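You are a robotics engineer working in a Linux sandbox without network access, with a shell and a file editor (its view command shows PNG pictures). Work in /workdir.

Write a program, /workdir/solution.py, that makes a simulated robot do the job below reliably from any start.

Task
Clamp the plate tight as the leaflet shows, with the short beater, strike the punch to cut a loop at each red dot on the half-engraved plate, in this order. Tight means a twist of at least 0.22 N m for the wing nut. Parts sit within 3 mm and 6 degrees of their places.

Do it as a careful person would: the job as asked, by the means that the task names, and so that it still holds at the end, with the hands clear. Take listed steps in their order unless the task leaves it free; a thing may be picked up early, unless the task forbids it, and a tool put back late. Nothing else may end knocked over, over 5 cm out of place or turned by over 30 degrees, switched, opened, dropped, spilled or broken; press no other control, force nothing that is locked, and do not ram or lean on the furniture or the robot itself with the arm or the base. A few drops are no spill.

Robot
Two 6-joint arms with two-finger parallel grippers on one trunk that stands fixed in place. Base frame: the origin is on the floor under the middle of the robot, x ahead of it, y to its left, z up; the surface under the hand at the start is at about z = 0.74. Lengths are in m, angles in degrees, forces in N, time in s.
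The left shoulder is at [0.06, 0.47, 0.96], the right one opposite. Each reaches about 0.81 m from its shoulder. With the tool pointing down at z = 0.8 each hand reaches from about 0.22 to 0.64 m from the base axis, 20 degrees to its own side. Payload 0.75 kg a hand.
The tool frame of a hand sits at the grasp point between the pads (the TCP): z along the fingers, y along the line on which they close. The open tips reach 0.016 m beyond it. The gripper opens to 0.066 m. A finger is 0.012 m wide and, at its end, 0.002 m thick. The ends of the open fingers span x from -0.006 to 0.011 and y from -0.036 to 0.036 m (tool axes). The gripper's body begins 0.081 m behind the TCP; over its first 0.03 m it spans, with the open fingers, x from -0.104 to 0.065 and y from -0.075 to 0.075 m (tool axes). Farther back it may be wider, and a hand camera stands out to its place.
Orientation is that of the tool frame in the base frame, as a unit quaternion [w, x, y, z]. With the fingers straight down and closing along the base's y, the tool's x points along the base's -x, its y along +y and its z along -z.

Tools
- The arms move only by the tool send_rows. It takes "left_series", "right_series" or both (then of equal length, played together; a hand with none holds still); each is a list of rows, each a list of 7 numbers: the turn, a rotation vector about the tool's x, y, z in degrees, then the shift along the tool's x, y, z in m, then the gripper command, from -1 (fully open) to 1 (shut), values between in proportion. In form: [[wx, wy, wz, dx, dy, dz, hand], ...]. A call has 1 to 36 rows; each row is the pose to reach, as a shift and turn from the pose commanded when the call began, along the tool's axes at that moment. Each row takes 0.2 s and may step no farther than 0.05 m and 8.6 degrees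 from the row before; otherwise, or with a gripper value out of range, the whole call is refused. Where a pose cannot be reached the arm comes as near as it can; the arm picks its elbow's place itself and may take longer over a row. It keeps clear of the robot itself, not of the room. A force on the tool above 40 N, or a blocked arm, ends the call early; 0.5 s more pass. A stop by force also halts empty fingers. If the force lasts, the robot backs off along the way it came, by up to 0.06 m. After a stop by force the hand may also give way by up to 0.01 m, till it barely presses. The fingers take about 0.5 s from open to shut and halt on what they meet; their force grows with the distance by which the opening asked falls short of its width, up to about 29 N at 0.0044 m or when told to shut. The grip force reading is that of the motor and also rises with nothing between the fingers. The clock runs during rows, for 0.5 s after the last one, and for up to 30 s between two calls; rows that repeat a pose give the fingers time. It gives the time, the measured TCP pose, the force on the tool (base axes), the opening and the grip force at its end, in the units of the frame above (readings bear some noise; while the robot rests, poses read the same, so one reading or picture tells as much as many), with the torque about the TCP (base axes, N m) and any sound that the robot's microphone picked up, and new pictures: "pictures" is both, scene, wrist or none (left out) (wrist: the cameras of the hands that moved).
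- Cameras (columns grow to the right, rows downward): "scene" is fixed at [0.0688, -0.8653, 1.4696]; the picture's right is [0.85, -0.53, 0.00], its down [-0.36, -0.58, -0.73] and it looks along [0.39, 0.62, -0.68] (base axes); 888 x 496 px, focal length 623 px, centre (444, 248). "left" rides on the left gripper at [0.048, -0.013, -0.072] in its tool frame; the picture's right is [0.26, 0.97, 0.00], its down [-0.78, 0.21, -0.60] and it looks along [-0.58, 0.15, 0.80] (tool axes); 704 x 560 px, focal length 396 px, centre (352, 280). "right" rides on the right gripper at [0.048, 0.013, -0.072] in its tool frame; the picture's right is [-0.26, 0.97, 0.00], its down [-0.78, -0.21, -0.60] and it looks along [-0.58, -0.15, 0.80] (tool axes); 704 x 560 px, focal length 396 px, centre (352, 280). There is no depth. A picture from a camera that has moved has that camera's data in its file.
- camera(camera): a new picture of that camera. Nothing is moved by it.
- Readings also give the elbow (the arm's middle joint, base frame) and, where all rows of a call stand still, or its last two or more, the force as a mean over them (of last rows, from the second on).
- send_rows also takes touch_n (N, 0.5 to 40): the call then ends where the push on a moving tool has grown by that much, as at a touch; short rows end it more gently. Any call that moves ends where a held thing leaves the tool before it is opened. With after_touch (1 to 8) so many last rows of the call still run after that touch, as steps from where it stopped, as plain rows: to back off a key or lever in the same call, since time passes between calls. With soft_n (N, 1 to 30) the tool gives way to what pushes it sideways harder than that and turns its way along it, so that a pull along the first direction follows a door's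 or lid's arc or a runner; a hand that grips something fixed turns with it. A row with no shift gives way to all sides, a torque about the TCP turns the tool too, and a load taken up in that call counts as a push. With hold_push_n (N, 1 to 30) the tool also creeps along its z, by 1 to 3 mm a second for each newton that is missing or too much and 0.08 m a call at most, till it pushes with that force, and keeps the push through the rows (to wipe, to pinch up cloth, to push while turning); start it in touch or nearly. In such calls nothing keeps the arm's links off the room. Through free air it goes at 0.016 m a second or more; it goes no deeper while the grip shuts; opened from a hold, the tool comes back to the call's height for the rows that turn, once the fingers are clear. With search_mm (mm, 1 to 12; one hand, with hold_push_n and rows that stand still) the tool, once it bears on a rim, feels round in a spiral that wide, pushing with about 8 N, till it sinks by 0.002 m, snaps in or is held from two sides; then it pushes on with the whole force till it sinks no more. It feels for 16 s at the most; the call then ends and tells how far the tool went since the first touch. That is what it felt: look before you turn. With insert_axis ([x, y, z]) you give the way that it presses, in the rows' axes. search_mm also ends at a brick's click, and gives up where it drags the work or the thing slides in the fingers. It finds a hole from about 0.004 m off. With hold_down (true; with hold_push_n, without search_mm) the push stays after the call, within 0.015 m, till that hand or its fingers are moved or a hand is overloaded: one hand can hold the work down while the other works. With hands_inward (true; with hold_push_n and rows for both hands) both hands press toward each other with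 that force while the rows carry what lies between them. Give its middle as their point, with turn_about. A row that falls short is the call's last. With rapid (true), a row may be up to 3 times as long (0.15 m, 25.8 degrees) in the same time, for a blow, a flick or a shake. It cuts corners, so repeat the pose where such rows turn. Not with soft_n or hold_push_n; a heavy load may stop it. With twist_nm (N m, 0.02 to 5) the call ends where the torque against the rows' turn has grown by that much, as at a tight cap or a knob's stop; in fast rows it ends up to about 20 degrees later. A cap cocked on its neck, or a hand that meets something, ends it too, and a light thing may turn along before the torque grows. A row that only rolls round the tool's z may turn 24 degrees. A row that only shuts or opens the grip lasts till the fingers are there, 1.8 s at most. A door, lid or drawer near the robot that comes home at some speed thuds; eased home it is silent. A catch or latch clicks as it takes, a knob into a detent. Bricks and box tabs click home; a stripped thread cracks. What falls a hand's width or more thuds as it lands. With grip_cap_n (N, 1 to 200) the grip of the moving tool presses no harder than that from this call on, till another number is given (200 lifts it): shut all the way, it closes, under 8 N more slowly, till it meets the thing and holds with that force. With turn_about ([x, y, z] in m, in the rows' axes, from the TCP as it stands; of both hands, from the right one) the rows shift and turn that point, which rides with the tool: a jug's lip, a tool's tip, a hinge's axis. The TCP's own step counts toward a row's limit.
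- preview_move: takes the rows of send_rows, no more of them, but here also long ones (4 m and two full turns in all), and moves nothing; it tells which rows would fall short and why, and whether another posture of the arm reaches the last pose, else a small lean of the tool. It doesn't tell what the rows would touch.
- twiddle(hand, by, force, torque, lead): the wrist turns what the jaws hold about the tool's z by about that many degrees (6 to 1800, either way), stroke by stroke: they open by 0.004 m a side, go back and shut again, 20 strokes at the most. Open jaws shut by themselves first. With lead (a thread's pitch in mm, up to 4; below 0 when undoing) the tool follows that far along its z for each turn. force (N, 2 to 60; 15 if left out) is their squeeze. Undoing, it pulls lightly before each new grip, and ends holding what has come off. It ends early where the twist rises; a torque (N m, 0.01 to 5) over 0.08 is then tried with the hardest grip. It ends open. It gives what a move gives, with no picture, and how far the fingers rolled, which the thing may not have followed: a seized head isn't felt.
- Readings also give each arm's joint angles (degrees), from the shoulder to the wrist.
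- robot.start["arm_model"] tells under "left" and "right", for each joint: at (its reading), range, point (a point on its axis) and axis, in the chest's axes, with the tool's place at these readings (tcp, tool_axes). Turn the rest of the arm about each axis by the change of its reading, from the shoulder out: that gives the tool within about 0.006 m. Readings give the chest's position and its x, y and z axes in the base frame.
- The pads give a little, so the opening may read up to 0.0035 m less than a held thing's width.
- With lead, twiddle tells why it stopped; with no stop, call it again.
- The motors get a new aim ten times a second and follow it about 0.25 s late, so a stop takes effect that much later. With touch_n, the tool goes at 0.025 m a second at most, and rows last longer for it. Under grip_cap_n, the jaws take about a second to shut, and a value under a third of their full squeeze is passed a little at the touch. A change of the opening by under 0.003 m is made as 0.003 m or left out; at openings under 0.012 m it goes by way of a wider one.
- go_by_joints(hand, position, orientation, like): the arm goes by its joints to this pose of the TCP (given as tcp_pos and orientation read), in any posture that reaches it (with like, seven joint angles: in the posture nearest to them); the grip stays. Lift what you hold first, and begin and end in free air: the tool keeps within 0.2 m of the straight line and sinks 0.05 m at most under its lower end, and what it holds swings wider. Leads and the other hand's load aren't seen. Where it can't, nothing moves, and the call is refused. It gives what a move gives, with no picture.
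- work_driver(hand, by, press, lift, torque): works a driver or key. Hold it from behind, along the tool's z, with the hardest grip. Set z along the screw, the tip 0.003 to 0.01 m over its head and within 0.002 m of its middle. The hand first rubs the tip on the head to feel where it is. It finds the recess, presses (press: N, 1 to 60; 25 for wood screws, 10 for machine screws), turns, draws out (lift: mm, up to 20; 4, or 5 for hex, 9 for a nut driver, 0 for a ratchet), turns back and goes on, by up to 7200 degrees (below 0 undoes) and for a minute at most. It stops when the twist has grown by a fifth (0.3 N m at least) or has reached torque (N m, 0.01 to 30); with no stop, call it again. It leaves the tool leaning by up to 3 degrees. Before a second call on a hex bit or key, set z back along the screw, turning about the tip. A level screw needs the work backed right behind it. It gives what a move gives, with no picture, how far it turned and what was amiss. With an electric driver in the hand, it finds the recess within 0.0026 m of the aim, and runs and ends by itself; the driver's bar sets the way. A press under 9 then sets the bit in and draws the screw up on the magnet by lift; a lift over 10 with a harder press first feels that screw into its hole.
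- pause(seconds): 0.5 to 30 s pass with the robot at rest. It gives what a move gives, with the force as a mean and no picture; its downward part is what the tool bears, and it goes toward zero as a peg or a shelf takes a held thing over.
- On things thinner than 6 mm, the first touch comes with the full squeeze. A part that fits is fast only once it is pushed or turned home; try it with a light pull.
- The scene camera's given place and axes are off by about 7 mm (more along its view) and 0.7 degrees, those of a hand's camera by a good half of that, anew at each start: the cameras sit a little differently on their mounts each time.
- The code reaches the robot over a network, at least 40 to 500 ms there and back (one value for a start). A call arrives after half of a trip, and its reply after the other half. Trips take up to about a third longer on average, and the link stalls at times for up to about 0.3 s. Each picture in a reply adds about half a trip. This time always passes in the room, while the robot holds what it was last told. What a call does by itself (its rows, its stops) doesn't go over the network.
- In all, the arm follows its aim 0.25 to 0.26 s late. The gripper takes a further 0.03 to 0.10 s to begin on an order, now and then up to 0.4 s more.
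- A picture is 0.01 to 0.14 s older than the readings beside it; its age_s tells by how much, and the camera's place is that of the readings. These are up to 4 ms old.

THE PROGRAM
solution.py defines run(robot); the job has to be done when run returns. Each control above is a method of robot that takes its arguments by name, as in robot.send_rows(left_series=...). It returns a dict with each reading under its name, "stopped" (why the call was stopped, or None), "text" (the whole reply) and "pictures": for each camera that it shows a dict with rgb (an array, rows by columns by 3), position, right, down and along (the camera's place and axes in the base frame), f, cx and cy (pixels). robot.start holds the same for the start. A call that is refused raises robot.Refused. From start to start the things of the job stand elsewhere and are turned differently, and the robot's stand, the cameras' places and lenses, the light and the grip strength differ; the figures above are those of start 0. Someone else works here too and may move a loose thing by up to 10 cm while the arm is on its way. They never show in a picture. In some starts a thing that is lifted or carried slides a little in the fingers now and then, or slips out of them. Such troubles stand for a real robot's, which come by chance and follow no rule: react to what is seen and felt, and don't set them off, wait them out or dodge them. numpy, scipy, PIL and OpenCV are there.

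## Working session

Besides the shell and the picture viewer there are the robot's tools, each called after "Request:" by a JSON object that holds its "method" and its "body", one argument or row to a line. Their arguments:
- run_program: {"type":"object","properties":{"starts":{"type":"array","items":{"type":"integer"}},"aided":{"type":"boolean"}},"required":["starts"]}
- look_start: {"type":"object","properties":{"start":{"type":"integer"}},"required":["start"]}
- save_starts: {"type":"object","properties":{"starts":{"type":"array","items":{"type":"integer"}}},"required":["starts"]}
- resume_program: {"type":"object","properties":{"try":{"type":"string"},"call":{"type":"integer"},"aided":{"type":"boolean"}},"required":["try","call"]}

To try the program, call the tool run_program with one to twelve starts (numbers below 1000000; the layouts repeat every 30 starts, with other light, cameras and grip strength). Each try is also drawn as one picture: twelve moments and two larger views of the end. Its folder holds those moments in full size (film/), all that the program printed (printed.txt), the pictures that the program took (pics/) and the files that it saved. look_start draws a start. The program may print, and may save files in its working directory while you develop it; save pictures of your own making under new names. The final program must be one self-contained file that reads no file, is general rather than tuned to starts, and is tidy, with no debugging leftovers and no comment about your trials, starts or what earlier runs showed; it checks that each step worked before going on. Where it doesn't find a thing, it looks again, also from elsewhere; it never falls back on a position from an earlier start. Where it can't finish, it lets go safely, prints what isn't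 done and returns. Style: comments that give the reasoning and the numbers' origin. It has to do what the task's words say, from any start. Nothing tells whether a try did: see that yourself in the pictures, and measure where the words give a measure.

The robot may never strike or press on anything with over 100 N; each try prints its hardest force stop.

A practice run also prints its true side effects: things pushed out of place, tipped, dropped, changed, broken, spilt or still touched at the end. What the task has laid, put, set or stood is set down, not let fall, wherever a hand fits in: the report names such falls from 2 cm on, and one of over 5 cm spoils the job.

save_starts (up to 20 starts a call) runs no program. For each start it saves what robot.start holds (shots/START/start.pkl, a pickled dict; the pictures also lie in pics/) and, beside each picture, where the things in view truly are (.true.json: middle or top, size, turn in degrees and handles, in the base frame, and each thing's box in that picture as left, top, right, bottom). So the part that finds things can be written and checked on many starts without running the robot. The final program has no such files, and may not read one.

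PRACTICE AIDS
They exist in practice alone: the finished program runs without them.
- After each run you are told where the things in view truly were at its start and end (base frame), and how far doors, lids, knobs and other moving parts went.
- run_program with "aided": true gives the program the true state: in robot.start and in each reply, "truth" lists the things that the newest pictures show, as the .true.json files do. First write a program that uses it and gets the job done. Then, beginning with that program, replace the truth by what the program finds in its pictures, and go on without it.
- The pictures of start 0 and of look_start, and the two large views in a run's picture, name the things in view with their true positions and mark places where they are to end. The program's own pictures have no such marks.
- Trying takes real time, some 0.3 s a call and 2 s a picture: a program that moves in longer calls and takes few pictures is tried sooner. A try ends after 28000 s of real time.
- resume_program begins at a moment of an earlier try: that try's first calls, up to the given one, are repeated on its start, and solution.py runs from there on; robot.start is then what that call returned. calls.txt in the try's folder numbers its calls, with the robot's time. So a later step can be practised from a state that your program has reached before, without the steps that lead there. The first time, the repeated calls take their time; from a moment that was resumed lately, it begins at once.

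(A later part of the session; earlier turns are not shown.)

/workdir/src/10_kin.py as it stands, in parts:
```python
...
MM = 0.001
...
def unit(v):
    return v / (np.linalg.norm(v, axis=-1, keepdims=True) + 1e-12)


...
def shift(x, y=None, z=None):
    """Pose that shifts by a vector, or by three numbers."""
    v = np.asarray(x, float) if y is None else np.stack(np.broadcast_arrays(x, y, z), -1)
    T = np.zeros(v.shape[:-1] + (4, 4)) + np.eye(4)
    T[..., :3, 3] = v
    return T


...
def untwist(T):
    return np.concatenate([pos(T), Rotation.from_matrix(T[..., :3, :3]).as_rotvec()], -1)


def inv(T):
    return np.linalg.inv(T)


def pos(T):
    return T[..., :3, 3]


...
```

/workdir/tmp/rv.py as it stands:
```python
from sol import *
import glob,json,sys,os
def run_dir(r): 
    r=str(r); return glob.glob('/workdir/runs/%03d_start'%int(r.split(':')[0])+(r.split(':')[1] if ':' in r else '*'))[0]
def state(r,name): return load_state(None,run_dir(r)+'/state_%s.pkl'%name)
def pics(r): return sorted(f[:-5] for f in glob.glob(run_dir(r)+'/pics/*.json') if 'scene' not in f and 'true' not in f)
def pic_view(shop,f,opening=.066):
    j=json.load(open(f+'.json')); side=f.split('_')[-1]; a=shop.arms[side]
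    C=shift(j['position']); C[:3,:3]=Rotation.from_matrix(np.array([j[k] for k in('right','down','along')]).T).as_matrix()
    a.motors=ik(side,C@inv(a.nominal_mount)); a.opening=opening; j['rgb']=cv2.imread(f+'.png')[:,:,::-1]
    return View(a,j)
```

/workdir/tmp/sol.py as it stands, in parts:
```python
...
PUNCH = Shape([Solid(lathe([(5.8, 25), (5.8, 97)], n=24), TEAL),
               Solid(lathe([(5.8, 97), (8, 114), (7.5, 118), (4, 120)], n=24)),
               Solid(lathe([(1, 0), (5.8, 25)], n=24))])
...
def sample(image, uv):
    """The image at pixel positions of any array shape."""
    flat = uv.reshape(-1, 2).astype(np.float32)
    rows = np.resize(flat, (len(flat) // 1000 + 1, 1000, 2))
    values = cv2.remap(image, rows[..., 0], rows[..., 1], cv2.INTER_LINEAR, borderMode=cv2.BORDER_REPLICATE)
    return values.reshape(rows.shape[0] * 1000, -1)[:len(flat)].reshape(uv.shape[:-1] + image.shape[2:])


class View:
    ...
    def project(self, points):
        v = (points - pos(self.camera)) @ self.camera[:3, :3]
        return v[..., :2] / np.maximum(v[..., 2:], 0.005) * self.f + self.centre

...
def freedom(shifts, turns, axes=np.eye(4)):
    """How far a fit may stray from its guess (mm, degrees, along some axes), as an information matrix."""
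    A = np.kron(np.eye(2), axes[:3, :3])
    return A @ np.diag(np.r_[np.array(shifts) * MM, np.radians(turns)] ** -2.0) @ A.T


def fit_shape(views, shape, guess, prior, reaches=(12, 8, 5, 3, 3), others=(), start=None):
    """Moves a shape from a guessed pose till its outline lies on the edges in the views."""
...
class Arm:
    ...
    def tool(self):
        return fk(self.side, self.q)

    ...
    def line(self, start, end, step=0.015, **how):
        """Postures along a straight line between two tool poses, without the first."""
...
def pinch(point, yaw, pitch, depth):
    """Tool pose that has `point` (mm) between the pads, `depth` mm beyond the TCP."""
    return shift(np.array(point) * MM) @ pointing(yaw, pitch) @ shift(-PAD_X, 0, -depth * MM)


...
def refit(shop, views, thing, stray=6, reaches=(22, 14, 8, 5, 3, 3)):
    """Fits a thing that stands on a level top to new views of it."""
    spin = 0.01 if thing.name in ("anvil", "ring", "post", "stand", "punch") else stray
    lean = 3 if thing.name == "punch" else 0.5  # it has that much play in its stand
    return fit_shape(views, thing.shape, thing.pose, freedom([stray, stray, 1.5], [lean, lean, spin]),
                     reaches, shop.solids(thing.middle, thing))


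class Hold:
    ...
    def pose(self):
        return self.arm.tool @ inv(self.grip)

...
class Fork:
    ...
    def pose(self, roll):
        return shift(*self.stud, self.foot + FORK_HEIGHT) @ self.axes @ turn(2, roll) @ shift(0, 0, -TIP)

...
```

View /workdir/tmp/a.png

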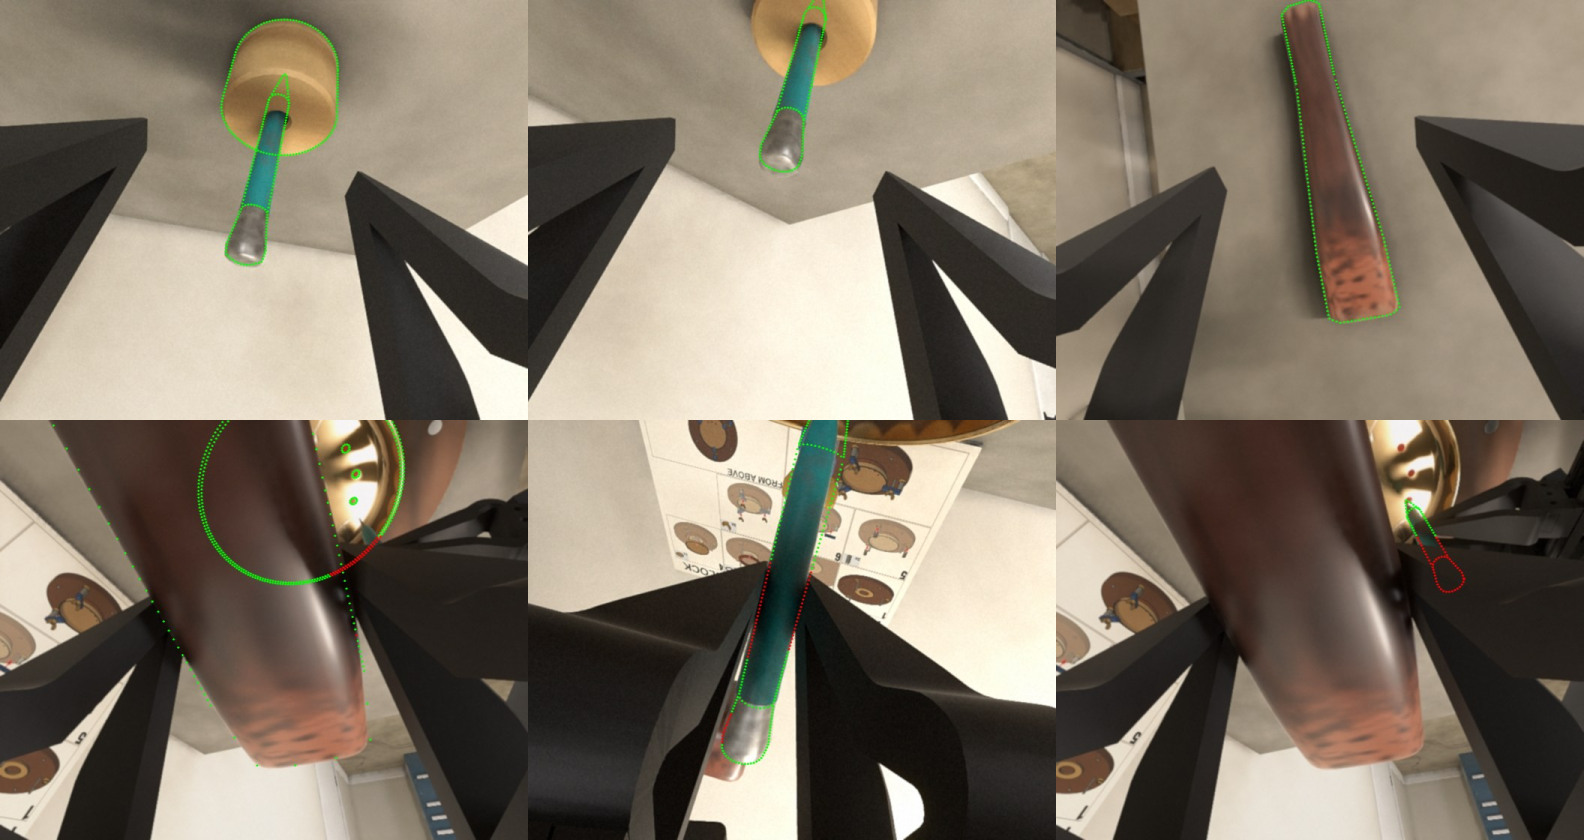

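```bash
cd /workdir/tmp; ls ../runs/037_start1/pics/*.png | xargs -n1 basename | tr '\n' ' '; cat > z1.py <<'E'
from rv import *
P=pics(37)
def rd(k): return cv2.imread(P[k]+'.png')
i0=[i for i,p in enumerate(P)]
print(len(P))
a=rd(13)[0:480,230:450]; a=cv2.resize(a,None,fx=1.6,fy=1.6,interpolation=cv2.INTER_CUBIC)
b=cv2.resize(rd(12)[60:200,380:500],None,fx=5.4,fy=5.4,interpolation=cv2.INTER_CUBIC)
c=cv2.resize(rd(14)[60:200,420:540],None,fx=5.4,fy=5.4,interpolation=cv2.INTER_CUBIC)
H=768
cv2.imwrite('a.png',np.hstack([np.pad(x,((0,H-x.shape[0]),(0,0),(0,0))) for x in (a,b,c)]))
E
python3 z1.py
```

```text
851_right.png 853_right.png 862_right.png 865_left.png 876_left.png 879_right.png 895_right.png 897_right.png 906_right.png 909_left.png 910_left.png 912_left.png 914_left.png 923_right.png 938_right.png 939_left.png 947_right.png 949_left.png 952_right.png 954_left.png 958_right.png 960_left.png 965_right.png 967_left.png 971_right.png 973_left.png 980_right.png 27
```

View /workdir/tmp/a.png

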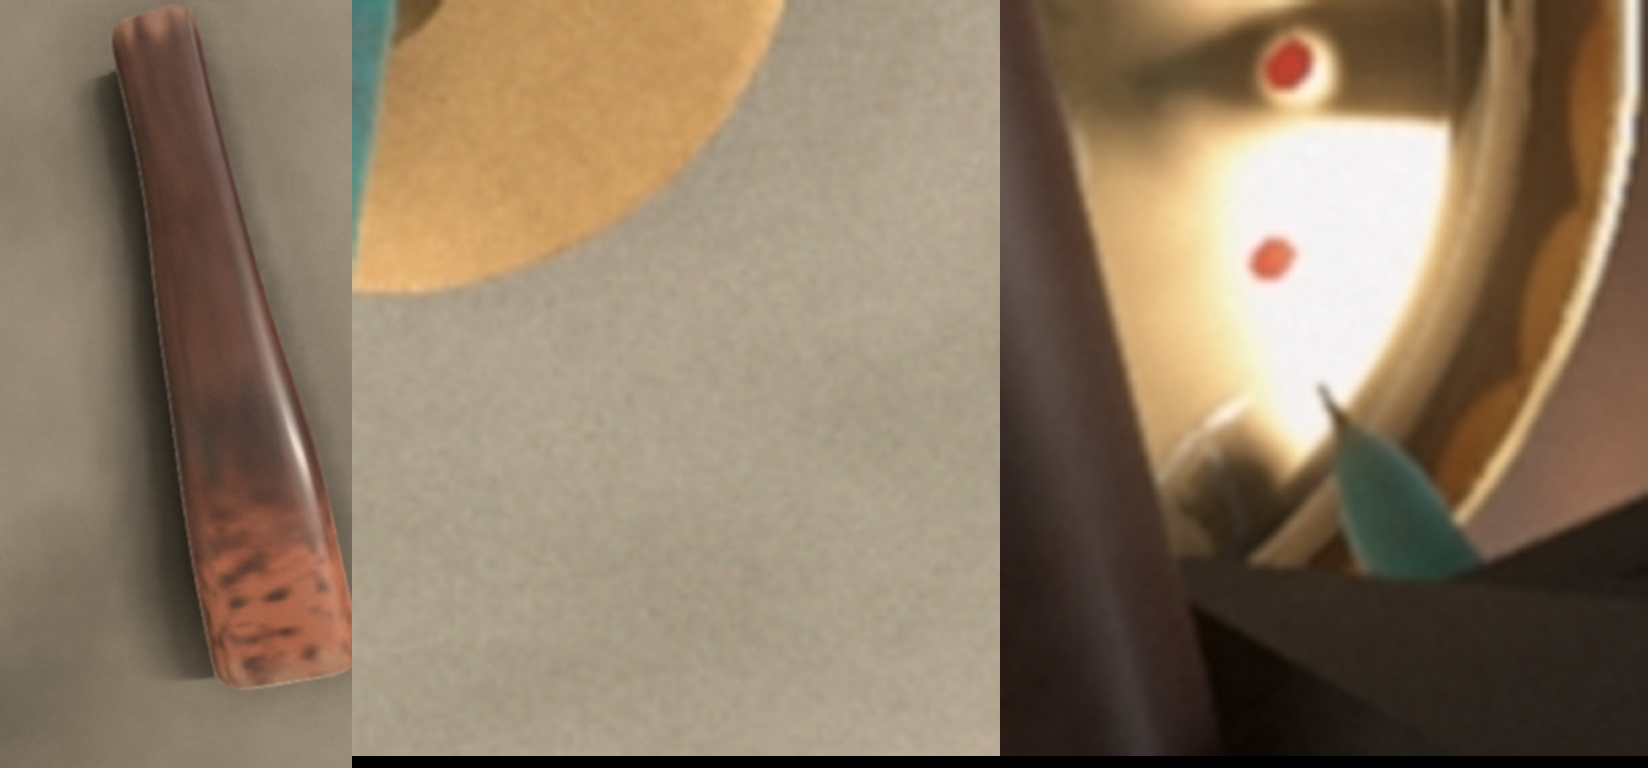

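```bash
cd /workdir/tmp; cat > z1.py <<'E'
from rv import *
shop=state(37,'tight'); D=run_dir(37)+'/pics/'
g=lambda n:[t for t in shop.things if t.name==n][0]
v=pic_view(shop,D+'939_left',.0106)
grip=pinch((0,0,66),0,74,6)
T=v.tool@inv(grip)
# rectify onto the plane through the punch's axis facing the camera
def strip(v,T,z0=-5,z1=130,w=14,s=8):
    a=T[:3,2]; side=unit(np.cross(a,pos(v.camera)-pos(T)))
    z,y=np.mgrid[z1:z0:-1/s,-w:w:1/s]*MM
    im=sample(v.image,v.project(pos(T)+z[...,None]*a+y[...,None]*side)).clip(0,255).astype(np.uint8)[...,::-1].copy()
    for k in range(0,z1,10): cv2.putText(im,str(k),(0,int((z1-k)*s)),0,.4,(0,255,255)); cv2.line(im,(0,int((z1-k)*s)),(12,int((z1-k)*s)),(0,255,255))
    for y in(-5,0,5): cv2.line(im,(int((w+y)*s),0),(int((w+y)*s),20),(0,255,255))
    return im
f=fit_shape([v],PUNCH,T,freedom([2,2,2],[2,2,.01]),(24,16,10,6,4,3,3)); print(f.match,untwist(inv(T)@f.pose)*([1e3]*3+[57.3]*3))
ims=[strip(v,f.pose,s=6)]
Tl=f.pose
for n in ('912_left','914_left'):
    u=pic_view(shop,D+n); ff=refit(shop,[u],g('punch')); print(ff.match,pos(ff.pose),ff.pose[:3,2]); ims.append(strip(u,ff.pose,s=6))
u=pic_view(shop,D+'938_right',.05); ims.append(strip(u,Tl,s=6))
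for l,r in (('949_left','947_right'),('973_left','971_right')):
    w=pic_view(shop,D+l,.0106); u=pic_view(shop,D+r,.05); W=w.tool@inv(v.tool)@Tl; ims+= [strip(w,W,s=6),strip(u,shift(0,0,-.008)@W,s=6)]
cv2.imwrite('a.png',np.hstack(ims))
E
python3 z1.py
```

```text
0.33540372670807456 [-0.91 -1.37  0.87 -0.52 -0.92  0.  ]
0.5897435897435898 [0.65 0.4  0.75] [-0.04 -0.05  1.  ]
0.5217391304347826 [0.65 0.4  0.75] [-0.02 -0.05  1.  ]
```

View /workdir/tmp/a.png

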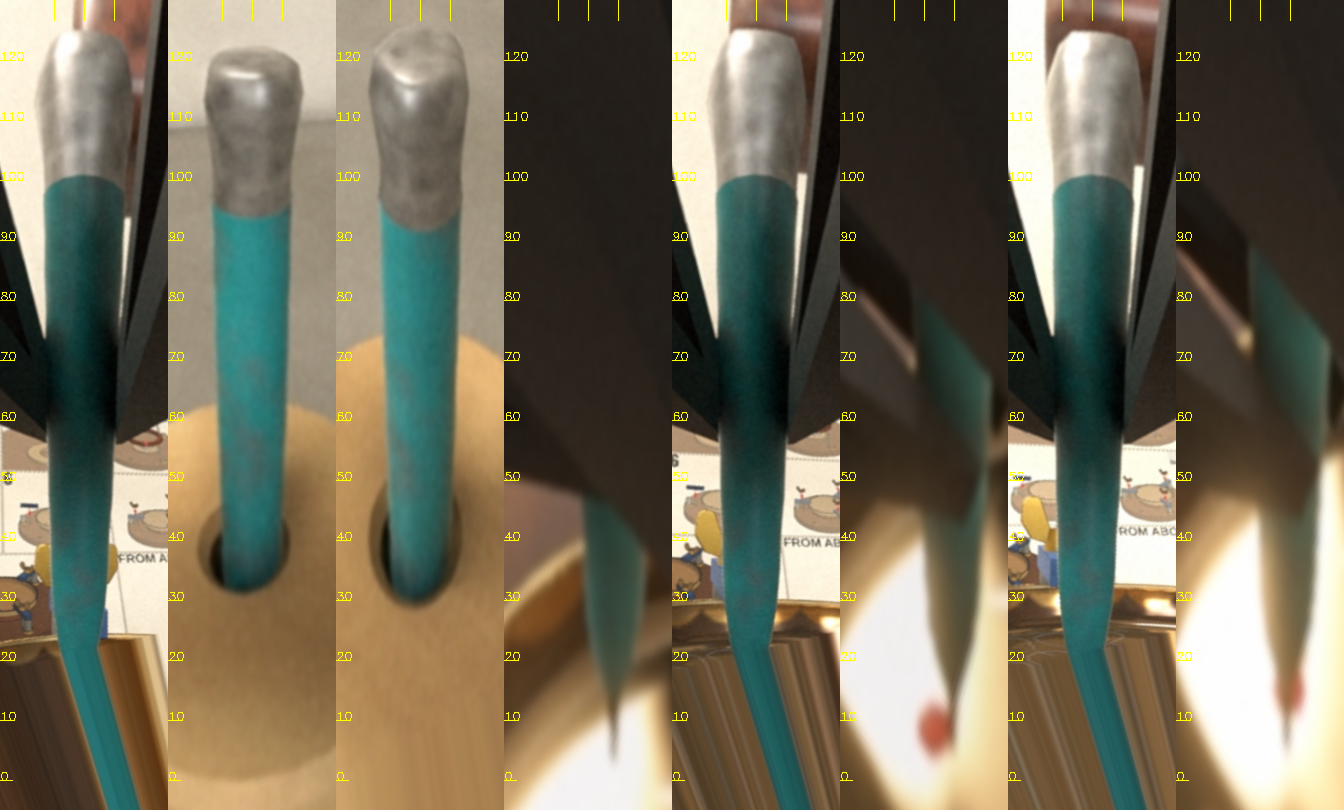

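```bash
cd /workdir; ls; wc -l src/*; cat build.sh
```

```text
__pycache__
build.sh
log.sh
old
pics
runs
shots
solution.py
src
start0
tmp
tools_montage.py
   191 src/10_kin.py
   182 src/20_shapes.py
   222 src/30_vision.py
   194 src/40_arm.py
   120 src/50_calib.py
   198 src/55_search.py
   240 src/60_plan.py
    48 src/65_places.py
   176 src/70_shop.py
   230 src/75_handle.py
    90 src/78_build.py
   146 src/80_screw.py
   154 src/85_strike.py
     5 src/dev_a.py
     5 src/dev_b.py
    19 src/dev_c.py
    24 src/dev_close.py
    16 src/dev_d.py
    25 src/dev_e.py
    13 src/dev_f.py
    20 src/dev_g.py
    25 src/dev_h.py
    33 src/dev_survey.py
   107 src/dev_util.py
  2483 total
#!/bin/bash
# build.sh [dev files...]
cd /workdir; cat src/[0-9]*.py > solution.py
if [ $# -gt 0 ]; then cat src/dev_util.py >> solution.py; for f in "$@"; do cat src/dev_$f.py >> solution.py; done; fi
cat src/[0-9]*.py src/dev_util.py > tmp/sol.py
python3 -m py_compile solution.py && echo built $(wc -l < solution.py)
```

```bash
cd /workdir; cat src/10_kin.py src/20_shapes.py
```

```text
import contextlib
import copy
import itertools
from types import SimpleNamespace

import cv2
import numpy as np
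from scipy.optimize import least_squares
from scipy.spatial import ConvexHull
from scipy.spatial.transform import Rotation

MM = 0.001
EX, EY, EZ = np.eye(3)
TABLE = 0.74                                   # height of the table top, from the task


class Failed(Exception):
    """A step did not work out; the message says which."""


class Stopped(Failed):
    """The robot ended a move early."""


class Lost(Failed):
    """A thing is not where it was thought to be, on the table or in the hand."""


def note(*words):
    print(*words, flush=True)


# ----------------------------------------------------------------------------------------------
# Poses (4 x 4 matrices, angles in degrees; everything also works on stacks of them)
# ----------------------------------------------------------------------------------------------

def unit(v):
    return v / (np.linalg.norm(v, axis=-1, keepdims=True) + 1e-12)


def turn(axis, degrees):
    """Pose that turns about the x, y or z axis (0, 1, 2)."""
    a = np.radians(degrees)
    T = np.zeros(np.shape(a) + (4, 4))
    i, j = (axis + 1) % 3, (axis + 2) % 3
    T[..., axis, axis] = T[..., 3, 3] = 1
    T[..., i, i] = T[..., j, j] = np.cos(a)
    T[..., j, i] = np.sin(a)
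    T[..., i, j] = -np.sin(a)
    return T


def shift(x, y=None, z=None):
    """Pose that shifts by a vector, or by three numbers."""
    v = np.asarray(x, float) if y is None else np.stack(np.broadcast_arrays(x, y, z), -1)
    T = np.zeros(v.shape[:-1] + (4, 4)) + np.eye(4)
    T[..., :3, 3] = v
    return T


def twist(v):
    """Pose from a shift and a rotation vector in radians (six numbers)."""
    T = shift(v[:3])
    T[:3, :3] = Rotation.from_rotvec(v[3:]).as_matrix()
    return T


def untwist(T):
    return np.concatenate([pos(T), Rotation.from_matrix(T[..., :3, :3]).as_rotvec()], -1)


def inv(T):
    return np.linalg.inv(T)


def pos(T):
    return T[..., :3, 3]


def apply(T, points):
    return points @ np.swapaxes(T[..., :3, :3], -1, -2) + T[..., None, :3, 3]


def angle_between(a, b):
    return np.degrees(np.arccos(np.clip((unit(a) * unit(b)).sum(-1), -1, 1)))


def heading(v):
    return np.degrees(np.arctan2(v[..., 1], v[..., 0]))


def wrap(degrees, period=360):
    return (degrees + period / 2) % period - period / 2


def about(point, T):
    """The motion T, carried out about a point instead of the origin."""
    return shift(point) @ T @ shift(-np.asarray(point))


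def pointing(yaw, pitch=0.0):
    """Tool axes with the fingers down and closing across `yaw`, then tipped forward by `pitch`."""
    return turn(2, yaw) @ turn(1, 180 - np.asarray(pitch, float))


# ----------------------------------------------------------------------------------------------
# Arm kinematics. Lengths and joint ranges are those of robot.start["arm_model"]; the left arm's
# joints 1, 4 and 6 count the other way round.
# ----------------------------------------------------------------------------------------------

SIDES = ("left", "right")
SHOULDER = {"left": np.array([0.06, 0.47, 0.96]), "right": np.array([0.06, -0.47, 0.96])}
JOINT_SIGN = {"left": np.array([-1, 1, 1, -1, 1, -1.0]), "right": np.ones(6)}
UPPER_ARM, FOREARM, HAND = np.array([0.05955, 0, 0.3]), 0.3, 0.2
# Ranges with room for offsets and friction. The elbow stays bent by 9 degrees and the wrist by
# 14, since rows are poses and a straight elbow or wrist leaves the joints undetermined.
Q_LOW = np.array([-100, -60, 20, -165, 14, -168.0])
Q_HIGH = np.array([100, 69, 165, 165, 121, 168.0])


def links(side, q):
    """Frames after each of the six joints; the last one is the tool's."""
    waist = shift(SHOULDER[side]) @ turn(2, q[..., 0])
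    upper = waist @ turn(1, q[..., 1])
    fore = upper @ shift(UPPER_ARM) @ turn(1, q[..., 2])
    rolled = fore @ shift(FOREARM * EZ) @ turn(2, q[..., 3])
    wrist = rolled @ turn(1, q[..., 4])
    return waist, upper, fore, rolled, wrist, wrist @ shift(HAND * EZ) @ turn(2, q[..., 5])


def fk(side, q):
    return links(side, q)[-1]


def ik(side, T):
    """Joint angles for tool poses, elbow up. Where the arm is too short it is stretched out straight."""
    w = pos(T) - HAND * T[..., :3, 2] - SHOULDER[side]
    upper, crook = np.linalg.norm(UPPER_ARM), np.arctan2(UPPER_ARM[0], UPPER_ARM[2])
    c = ((w ** 2).sum(-1) - upper ** 2 - FOREARM ** 2) / (2 * upper * FOREARM)
    bend = np.arccos(np.clip(c, -1, 1))
    lean = (np.arctan2(np.hypot(w[..., 0], w[..., 1]), w[..., 2])
            - np.arctan2(FOREARM * np.sin(bend), upper + FOREARM * np.cos(bend)))
    q1, q2, q3 = heading(w), np.degrees(lean - crook), np.degrees(bend + crook)
    M = turn(1, -q2 - q3) @ turn(2, -q1) @ T
    q5 = np.degrees(np.arccos(np.clip(M[..., 2, 2], -1, 1)))
    q6 = np.degrees(np.arctan2(M[..., 2, 1], -M[..., 2, 0]))
    return np.stack([q1, q2, q3, heading(M[..., :3, 2]), q5, q6], -1)


def joint_room(q):
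    """Degrees left to the nearest end of a joint's range; below zero if out of reach."""
    return np.minimum(q - Q_LOW, Q_HIGH - q).min(-1)


def posture(side, T, near, point=np.zeros(3), keep=()):
    """Joint angles for a tool pose. At the end of the reach, or with some joints kept as in `near`,
    the hand tips a little instead, so that `point` (tool frame) still gets to its place."""
    q = ik(side, T)
    if joint_room(q) >= 0 and not keep:
        return q
    if keep or abs(q - near).max() < 45:
        q = np.array(near)
    free = np.setdiff1d(range(6), keep)

    def misses(x):
        q[free] = x
        F = fk(side, q)
        return np.r_[pos((F - T) @ shift(point)) / (0.1 * MM), np.degrees(untwist(F @ inv(T))[3:])]

    low, high = Q_LOW[free], Q_HIGH[free]
    q[free] = least_squares(misses, np.clip(q[free], low + 1e-3, high - 1e-3), bounds=(low, high), max_nfev=40).x
    return q


def jacobian(side, q):
    """Shift (m) and turn (rad) of the tool, in base axes, for one degree of each joint."""
    frames = links(side, q)
    axes = np.array([T[:3, k] for T, k in zip(frames, (2, 1, 1, 2, 1, 2))])
    arms = pos(frames[-1]) - np.array([pos(T) for T in frames])
    return np.radians(np.c_[np.cross(axes, arms), axes].T)


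def gravity_torque(side, q, load):
    """N m on each joint from the links (about 0.8, 0.7 and 0.9 kg) and a load at the TCP."""
    frames = links(side, q)
    s, e, w, t = (pos(frames[k]) for k in (1, 2, 3, 5))
    masses = [(0.8, s + 0.7 * (e - s), 1), (0.73, e + 0.55 * (w - e), 2),
              (0.9, w + 0.4 * (t - w), 5), (load, t, 5)]
    return np.array([sum(np.cross(c - pos(T), -9.81 * m * EZ) @ T[:3, k]
                         for m, c, last in masses if j <= last)
                     for j, (T, k) in enumerate(zip(frames, (2, 1, 1, 2, 1, 2)))])


# ----------------------------------------------------------------------------------------------
# Shapes. Each thing is a few convex solids; they give its outline in a picture, what it hides
# and what a hand must keep clear of. Sizes are in mm, measured with the hand cameras.
# ----------------------------------------------------------------------------------------------

class Solid:
    def __init__(self, corners, contrast=None):
        """`contrast`: how it differs from its surroundings in (lightness, redness, yellowness)."""
        self.corners = np.asarray(corners, float) * MM
        planes = ConvexHull(self.corners).equations
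        self.planes = planes[np.unique(planes.round(5), axis=0, return_index=True)[1]]
        self.contrast = contrast

    def depth(self, points):
        """Distance outside the solid (too small near its edges, which is the safe side)."""
        return (points @ self.planes[:, :3].T + self.planes[:, 3]).max(-1)

    def roof(self, T, x, y):
        """Height of the solid's top over these places when it stands at T; zero beside it."""
        n = self.planes[:, :3] @ T[:3, :3].T
        n[abs(n[:, 2]) < 1e-6, 2] = 1e-6
        z = (n @ pos(T) - self.planes[:, 3] - x[..., None] * n[:, 0] - y[..., None] * n[:, 1]) / n[:, 2]
        top = z[..., n[:, 2] > 0].min(-1)
        return np.where(top >= z[..., n[:, 2] < 0].max(-1), top, 0)

    def hides(self, eye, points, margin):
        """Whether the solid, grown by a margin, lies between the eye and each point."""
        start = self.planes[:, :3] @ eye + self.planes[:, 3] - margin
        slope = (points - eye) @ self.planes[:, :3].T
        t = -start / np.where(abs(slope) < 1e-9, 1e-9, slope)
        enters = np.where(slope < -1e-9, t, 0).max(1)
        leaves = np.where(slope >= -1e-9, t, 1).min(1)
        return enters < np.minimum(leaves, 1)


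def circle(radius, z, at=(0, 0), n=48):
    a = np.arange(n) * 2 * np.pi / n
    return np.c_[at[0] + radius * np.cos(a), at[1] + radius * np.sin(a), np.full(n, z)]


def lathe(profile, at=(0, 0), n=48):
    """Corners of a round solid from (radius, height) pairs."""
    return np.concatenate([circle(r, z, at, n) for r, z in profile])


def box(x, y, z):
    return np.array([(a, b, c) for a in x for b in y for c in z], float)


class Rim:
    """A circular edge that is not on the outline: round a hole, or where two faces meet.

    `half` says where it shows, on the side "near" to the eye, "far" from it or "all" round;
    `facing` is the way (up 1, down -1) from which it can be seen at all.
    """

    def __init__(self, radius, z, half, contrast=None, at=(0, 0), facing=1):
        self.radius, self.half, self.contrast, self.facing = radius * MM, half, contrast, facing
        self.centre = np.array([at[0], at[1], z]) * MM


class Shape:
    def __init__(self, solids, rims=(), outlined=None, hollow=None, blur=1.2):
        """`outlined`: the solids whose outline is looked for; `hollow`: radius and floor of a hole;
        `blur`: pixels by which an edge may lie off the outline."""
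        self.solids, self.rims, self.hollow, self.blur = list(solids), list(rims), hollow, blur
        self.outlined = self.solids if outlined is None else list(outlined)
        self.corners = np.concatenate([s.corners for s in self.solids])
        self.middle = (self.corners.min(0) + self.corners.max(0)) / 2
        self.radius = np.linalg.norm(self.corners - self.middle, axis=1).max()


def cover(solid, step):
    """Points on a solid's surface, about `step` apart, its corners among them."""
    found = []
    for a, b, c in solid.corners[ConvexHull(solid.corners).simplices]:
        n = int(max(np.linalg.norm([a - b, b - c, c - a], axis=1)) / step * 1.5) + 1
        u, v = np.nonzero(np.add.outer(np.arange(n + 1), np.arange(n + 1)) <= n)
        found.append(a + np.outer(u / n, b - a) + np.outer(v / n, c - a))
    found = np.concatenate(found)
    return np.r_[solid.corners, found[np.unique(np.floor(found / step), axis=0, return_index=True)[1]]]


# Contrasts of the materials against the grey table and the brown block.
GOLD, BLUE, BROWN, PALE = (0.25, 0, 0.8), (0, -0.6, -0.6), (0, 1.5, 0), (1, 0, 0)
STEEL_ON_WOOD, TEAL = (0.15, -1.2, 0), (0, -1, 0)

# The block's frame is at the middle of its top, with x towards the stud farthest from the robot.
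BLOCK_HEIGHT, BLOCK_RADIUS = 30, 151.4
STUD_CIRCLE, STUD_HEIGHT, SOCKET_CIRCLE, SOCKET_HEIGHT, SCREW_CIRCLE = 108, 68.4, 135, 9.5, 125
STATIONS = (0, 120, -120)


def polar(radius, degrees):
    return radius * np.array([np.cos(np.radians(degrees)), np.sin(np.radians(degrees))])


def block_shape(stud_contrast):
    slab = Solid(lathe([(BLOCK_RADIUS, -BLOCK_HEIGHT), (BLOCK_RADIUS, -1)], n=72))
    seen = [Solid(lathe([(53.4, 0), (53.4, 4.7)], n=72), PALE)]
    dark = tuple(-np.array(PALE))
    rims = [Rim(BLOCK_RADIUS, -1, "far", BROWN), Rim(25.5, 5.3, "near", dark), Rim(25.5, 0, "far", dark)]
    for a in STATIONS:
        seen.append(Solid(lathe([(12.6, 0), (12.6, SOCKET_HEIGHT)], polar(SOCKET_CIRCLE, a)), (0.4, 0, 0.6)))
        seen.append(Solid(lathe([(3.85, 0), (3.85, STUD_HEIGHT - 1), (2.9, STUD_HEIGHT)],
                                polar(STUD_CIRCLE, a), 24), stud_contrast))
        rims.append(Rim(5.5, 0.5, "all", (0.5, -1, 0), polar(SCREW_CIRCLE, a + 60)))
    return Shape([slab] + seen, rims, outlined=seen)


BLOCK = block_shape(STEEL_ON_WOOD)
BLOCK_CLOSE = block_shape(None)                 # seen from low down, a stud has anything behind it


def turned_shape(radius, height, chamfer):
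    """A steel cylinder. Its colour is the table's, but the top's chamfer always shows."""
    profile = [(radius - chamfer, 0), (radius, chamfer), (radius, height - chamfer), (radius - chamfer, height)]
    return Shape([Solid(lathe(profile))],
                 [Rim(radius, height - chamfer, "near", PALE), Rim(radius, chamfer, "near", PALE, facing=-1)],
                 blur=1.9)


def beater_section(x, half_width, low, high):
    return np.r_[box((x,), (-half_width, half_width), (low + 5, high - 5)),
                 box((x,), (5 - half_width, half_width - 5), (low, high))]


# Every part's frame is at the middle of its foot, with z up as it sits in the finished job.
ANVIL = turned_shape(25, 18, 1)
POST = turned_shape(9, 40, 1)
RING = Shape([Solid(lathe([(70.4, 0), (72, 1.6), (72, 16.4), (70.4, 18)], n=72), BROWN)],
             [Rim(54.5, 16.4, "near", (0, -1.5, 0)), Rim(54.5, 1.6, "far", (0, -1.5, 0))], hollow=(54.5, 0))
DOT_CIRCLE, DOT_ANGLES, PLATE_FLOOR = 52, (154, 180, 206), 9
PLATE = Shape([Solid(lathe([(74, 0), (80, 8), (85.5, 26), (84, 28)], n=72))],
              [Rim(85.1, 26.4, "all", (0.7, 0, 0.6)), Rim(82.6, 26.4, "all", (-0.7, 0, -0.3))]
              + [Rim(3, PLATE_FLOOR, "all", (0, 1, -0.5), polar(DOT_CIRCLE, a)) for a in DOT_ANGLES],
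              outlined=[], hollow=(77, PLATE_FLOOR))
STRAP = Shape([Solid(box((-34, 34), (-9, 9), (0, 12)), BLUE)],
              [Rim(4.5, 12, "all", (-1, 0, 0)), Rim(4.5, 0, "all", (-1, 0, 0), facing=-1)])
WING = ((6.8, 2.5), (16.2, 6.4), (20.8, 14), (20.2, 21.7), (19.2, 24.2), (15.9, 25.5), (12, 24.6), (6.9, 11))
NUT = Shape([Solid(lathe([(9.7, 0), (7.8, 10.8)], n=32), GOLD)]
            + [Solid([(s * x, y, z) for x, z in WING for y in (-2.3, 2.3)], GOLD) for s in (1, -1)])
BEATER = Shape([Solid(np.concatenate([beater_section(*s) for s in sections]), BROWN) for sections in (
    ((125, 24, 3, 41), (121, 27.5, 0, 44), (68, 26.5, 0, 42), (-63, 15.5, 0, 31.5)),
    ((-62, 15.5, 0, 31.5), (-122, 15.4, 0, 29), (-125, 13.5, 2, 27)))])
PUNCH = Shape([Solid(lathe([(5.8, 25), (5.8, 97)], n=24), TEAL),
               Solid(lathe([(5.8, 97), (8, 114), (7.5, 118), (4, 120)], n=24)),
               Solid(lathe([(1, 0), (5.8, 25)], n=24))])
STAND = Shape([Solid(lathe([(30, 0), (32, 2), (32, 40), (30, 42)]), (0, 0.6, 0.8))])
PUNCH_IN_STAND = 6 * MM                         # the floor of the stand's hole
LEAFLET = Shape([Solid([(x, y, z) for y in (-210, 210) for x, z in ((0, 0), (0, 8), (110, 265), (193, 0))], PALE)])

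# The hand in tool axes. A finger is a wedge that thickens from its tip; it is given for a shut
# hand and moves out by half the opening. The slim one is what the hand's own camera sees of it.
TIP, PAD_X, MAX_OPENING = 16 * MM, 2.8 * MM, 0.066
FINGER = Solid(np.concatenate([box((2.8 - w, 2.8 + w), y, (z,)) for w, y, z in (
    (5, (0, 2), 16), (11, (0, 10), 0), (24, (3.5, 26), -30), (31, (5, 38), -46), (24, (7, 40), -66))]))
SLIM_FINGER = Solid(np.r_[box((-2.0, 7.7), (0, 2.1), (16,)), box((-28.5, 34.2), (7.0,), (-60,)),
                          box((-18, 23.6), (33.3,), (-60,))], (-1, 0, 0))
FINGER_EDGES = (((16.3, 18.9, -25), (7.9, 2.5, 15)), ((6.7, 0.07, 16), (-1, -0.05, 15.7)),
                ((-2.4, 0.05, 14.7), (-16.3, 3.8, -25)))
HAND_BODY = [Solid(box((-26, 22), (-88, 88), (-93, -64))),                        # rail
             Solid(np.r_[box((20, 66), (-25, 25), (-86, -72)), box((40, 62), (-22, 22), (-64,))]),  # camera
             Solid(np.r_[box((-126, -40), (-38, 38), (-130, -108)), box((-116, -96), (-38, 38), (-88,))]),
             Solid(box((-42, 32), (-36, 36), (-215, -92)))]                        # motor and wrist

# The robot's own deck and turrets (base frame), as near as it lets a hand come to them.
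TRUNK = Shape([Solid(box((0, 175), (-700, 700), (700, 833)))]
              + [Solid(lathe([(112, 700), (112, 990)], at[:2] / MM, 24)) for at in SHOULDER.values()])


def both_fingers(opening):
    return [flip @ shift(0, opening / 2, 0) for flip in (np.eye(4), np.diag([1, -1, 1, 1.0]))]


def arm_shapes(side, q, opening):
    """Forearm, hand and fingers as (shape, pose) pairs."""
    frames = links(side, q)
    return ([(Shape([Solid(lathe([(45, 0), (45, 330)], n=8))]), frames[2]), (Shape(HAND_BODY), frames[5])]
            + [(Shape([FINGER]), frames[5] @ T) for T in both_fingers(opening)])
```

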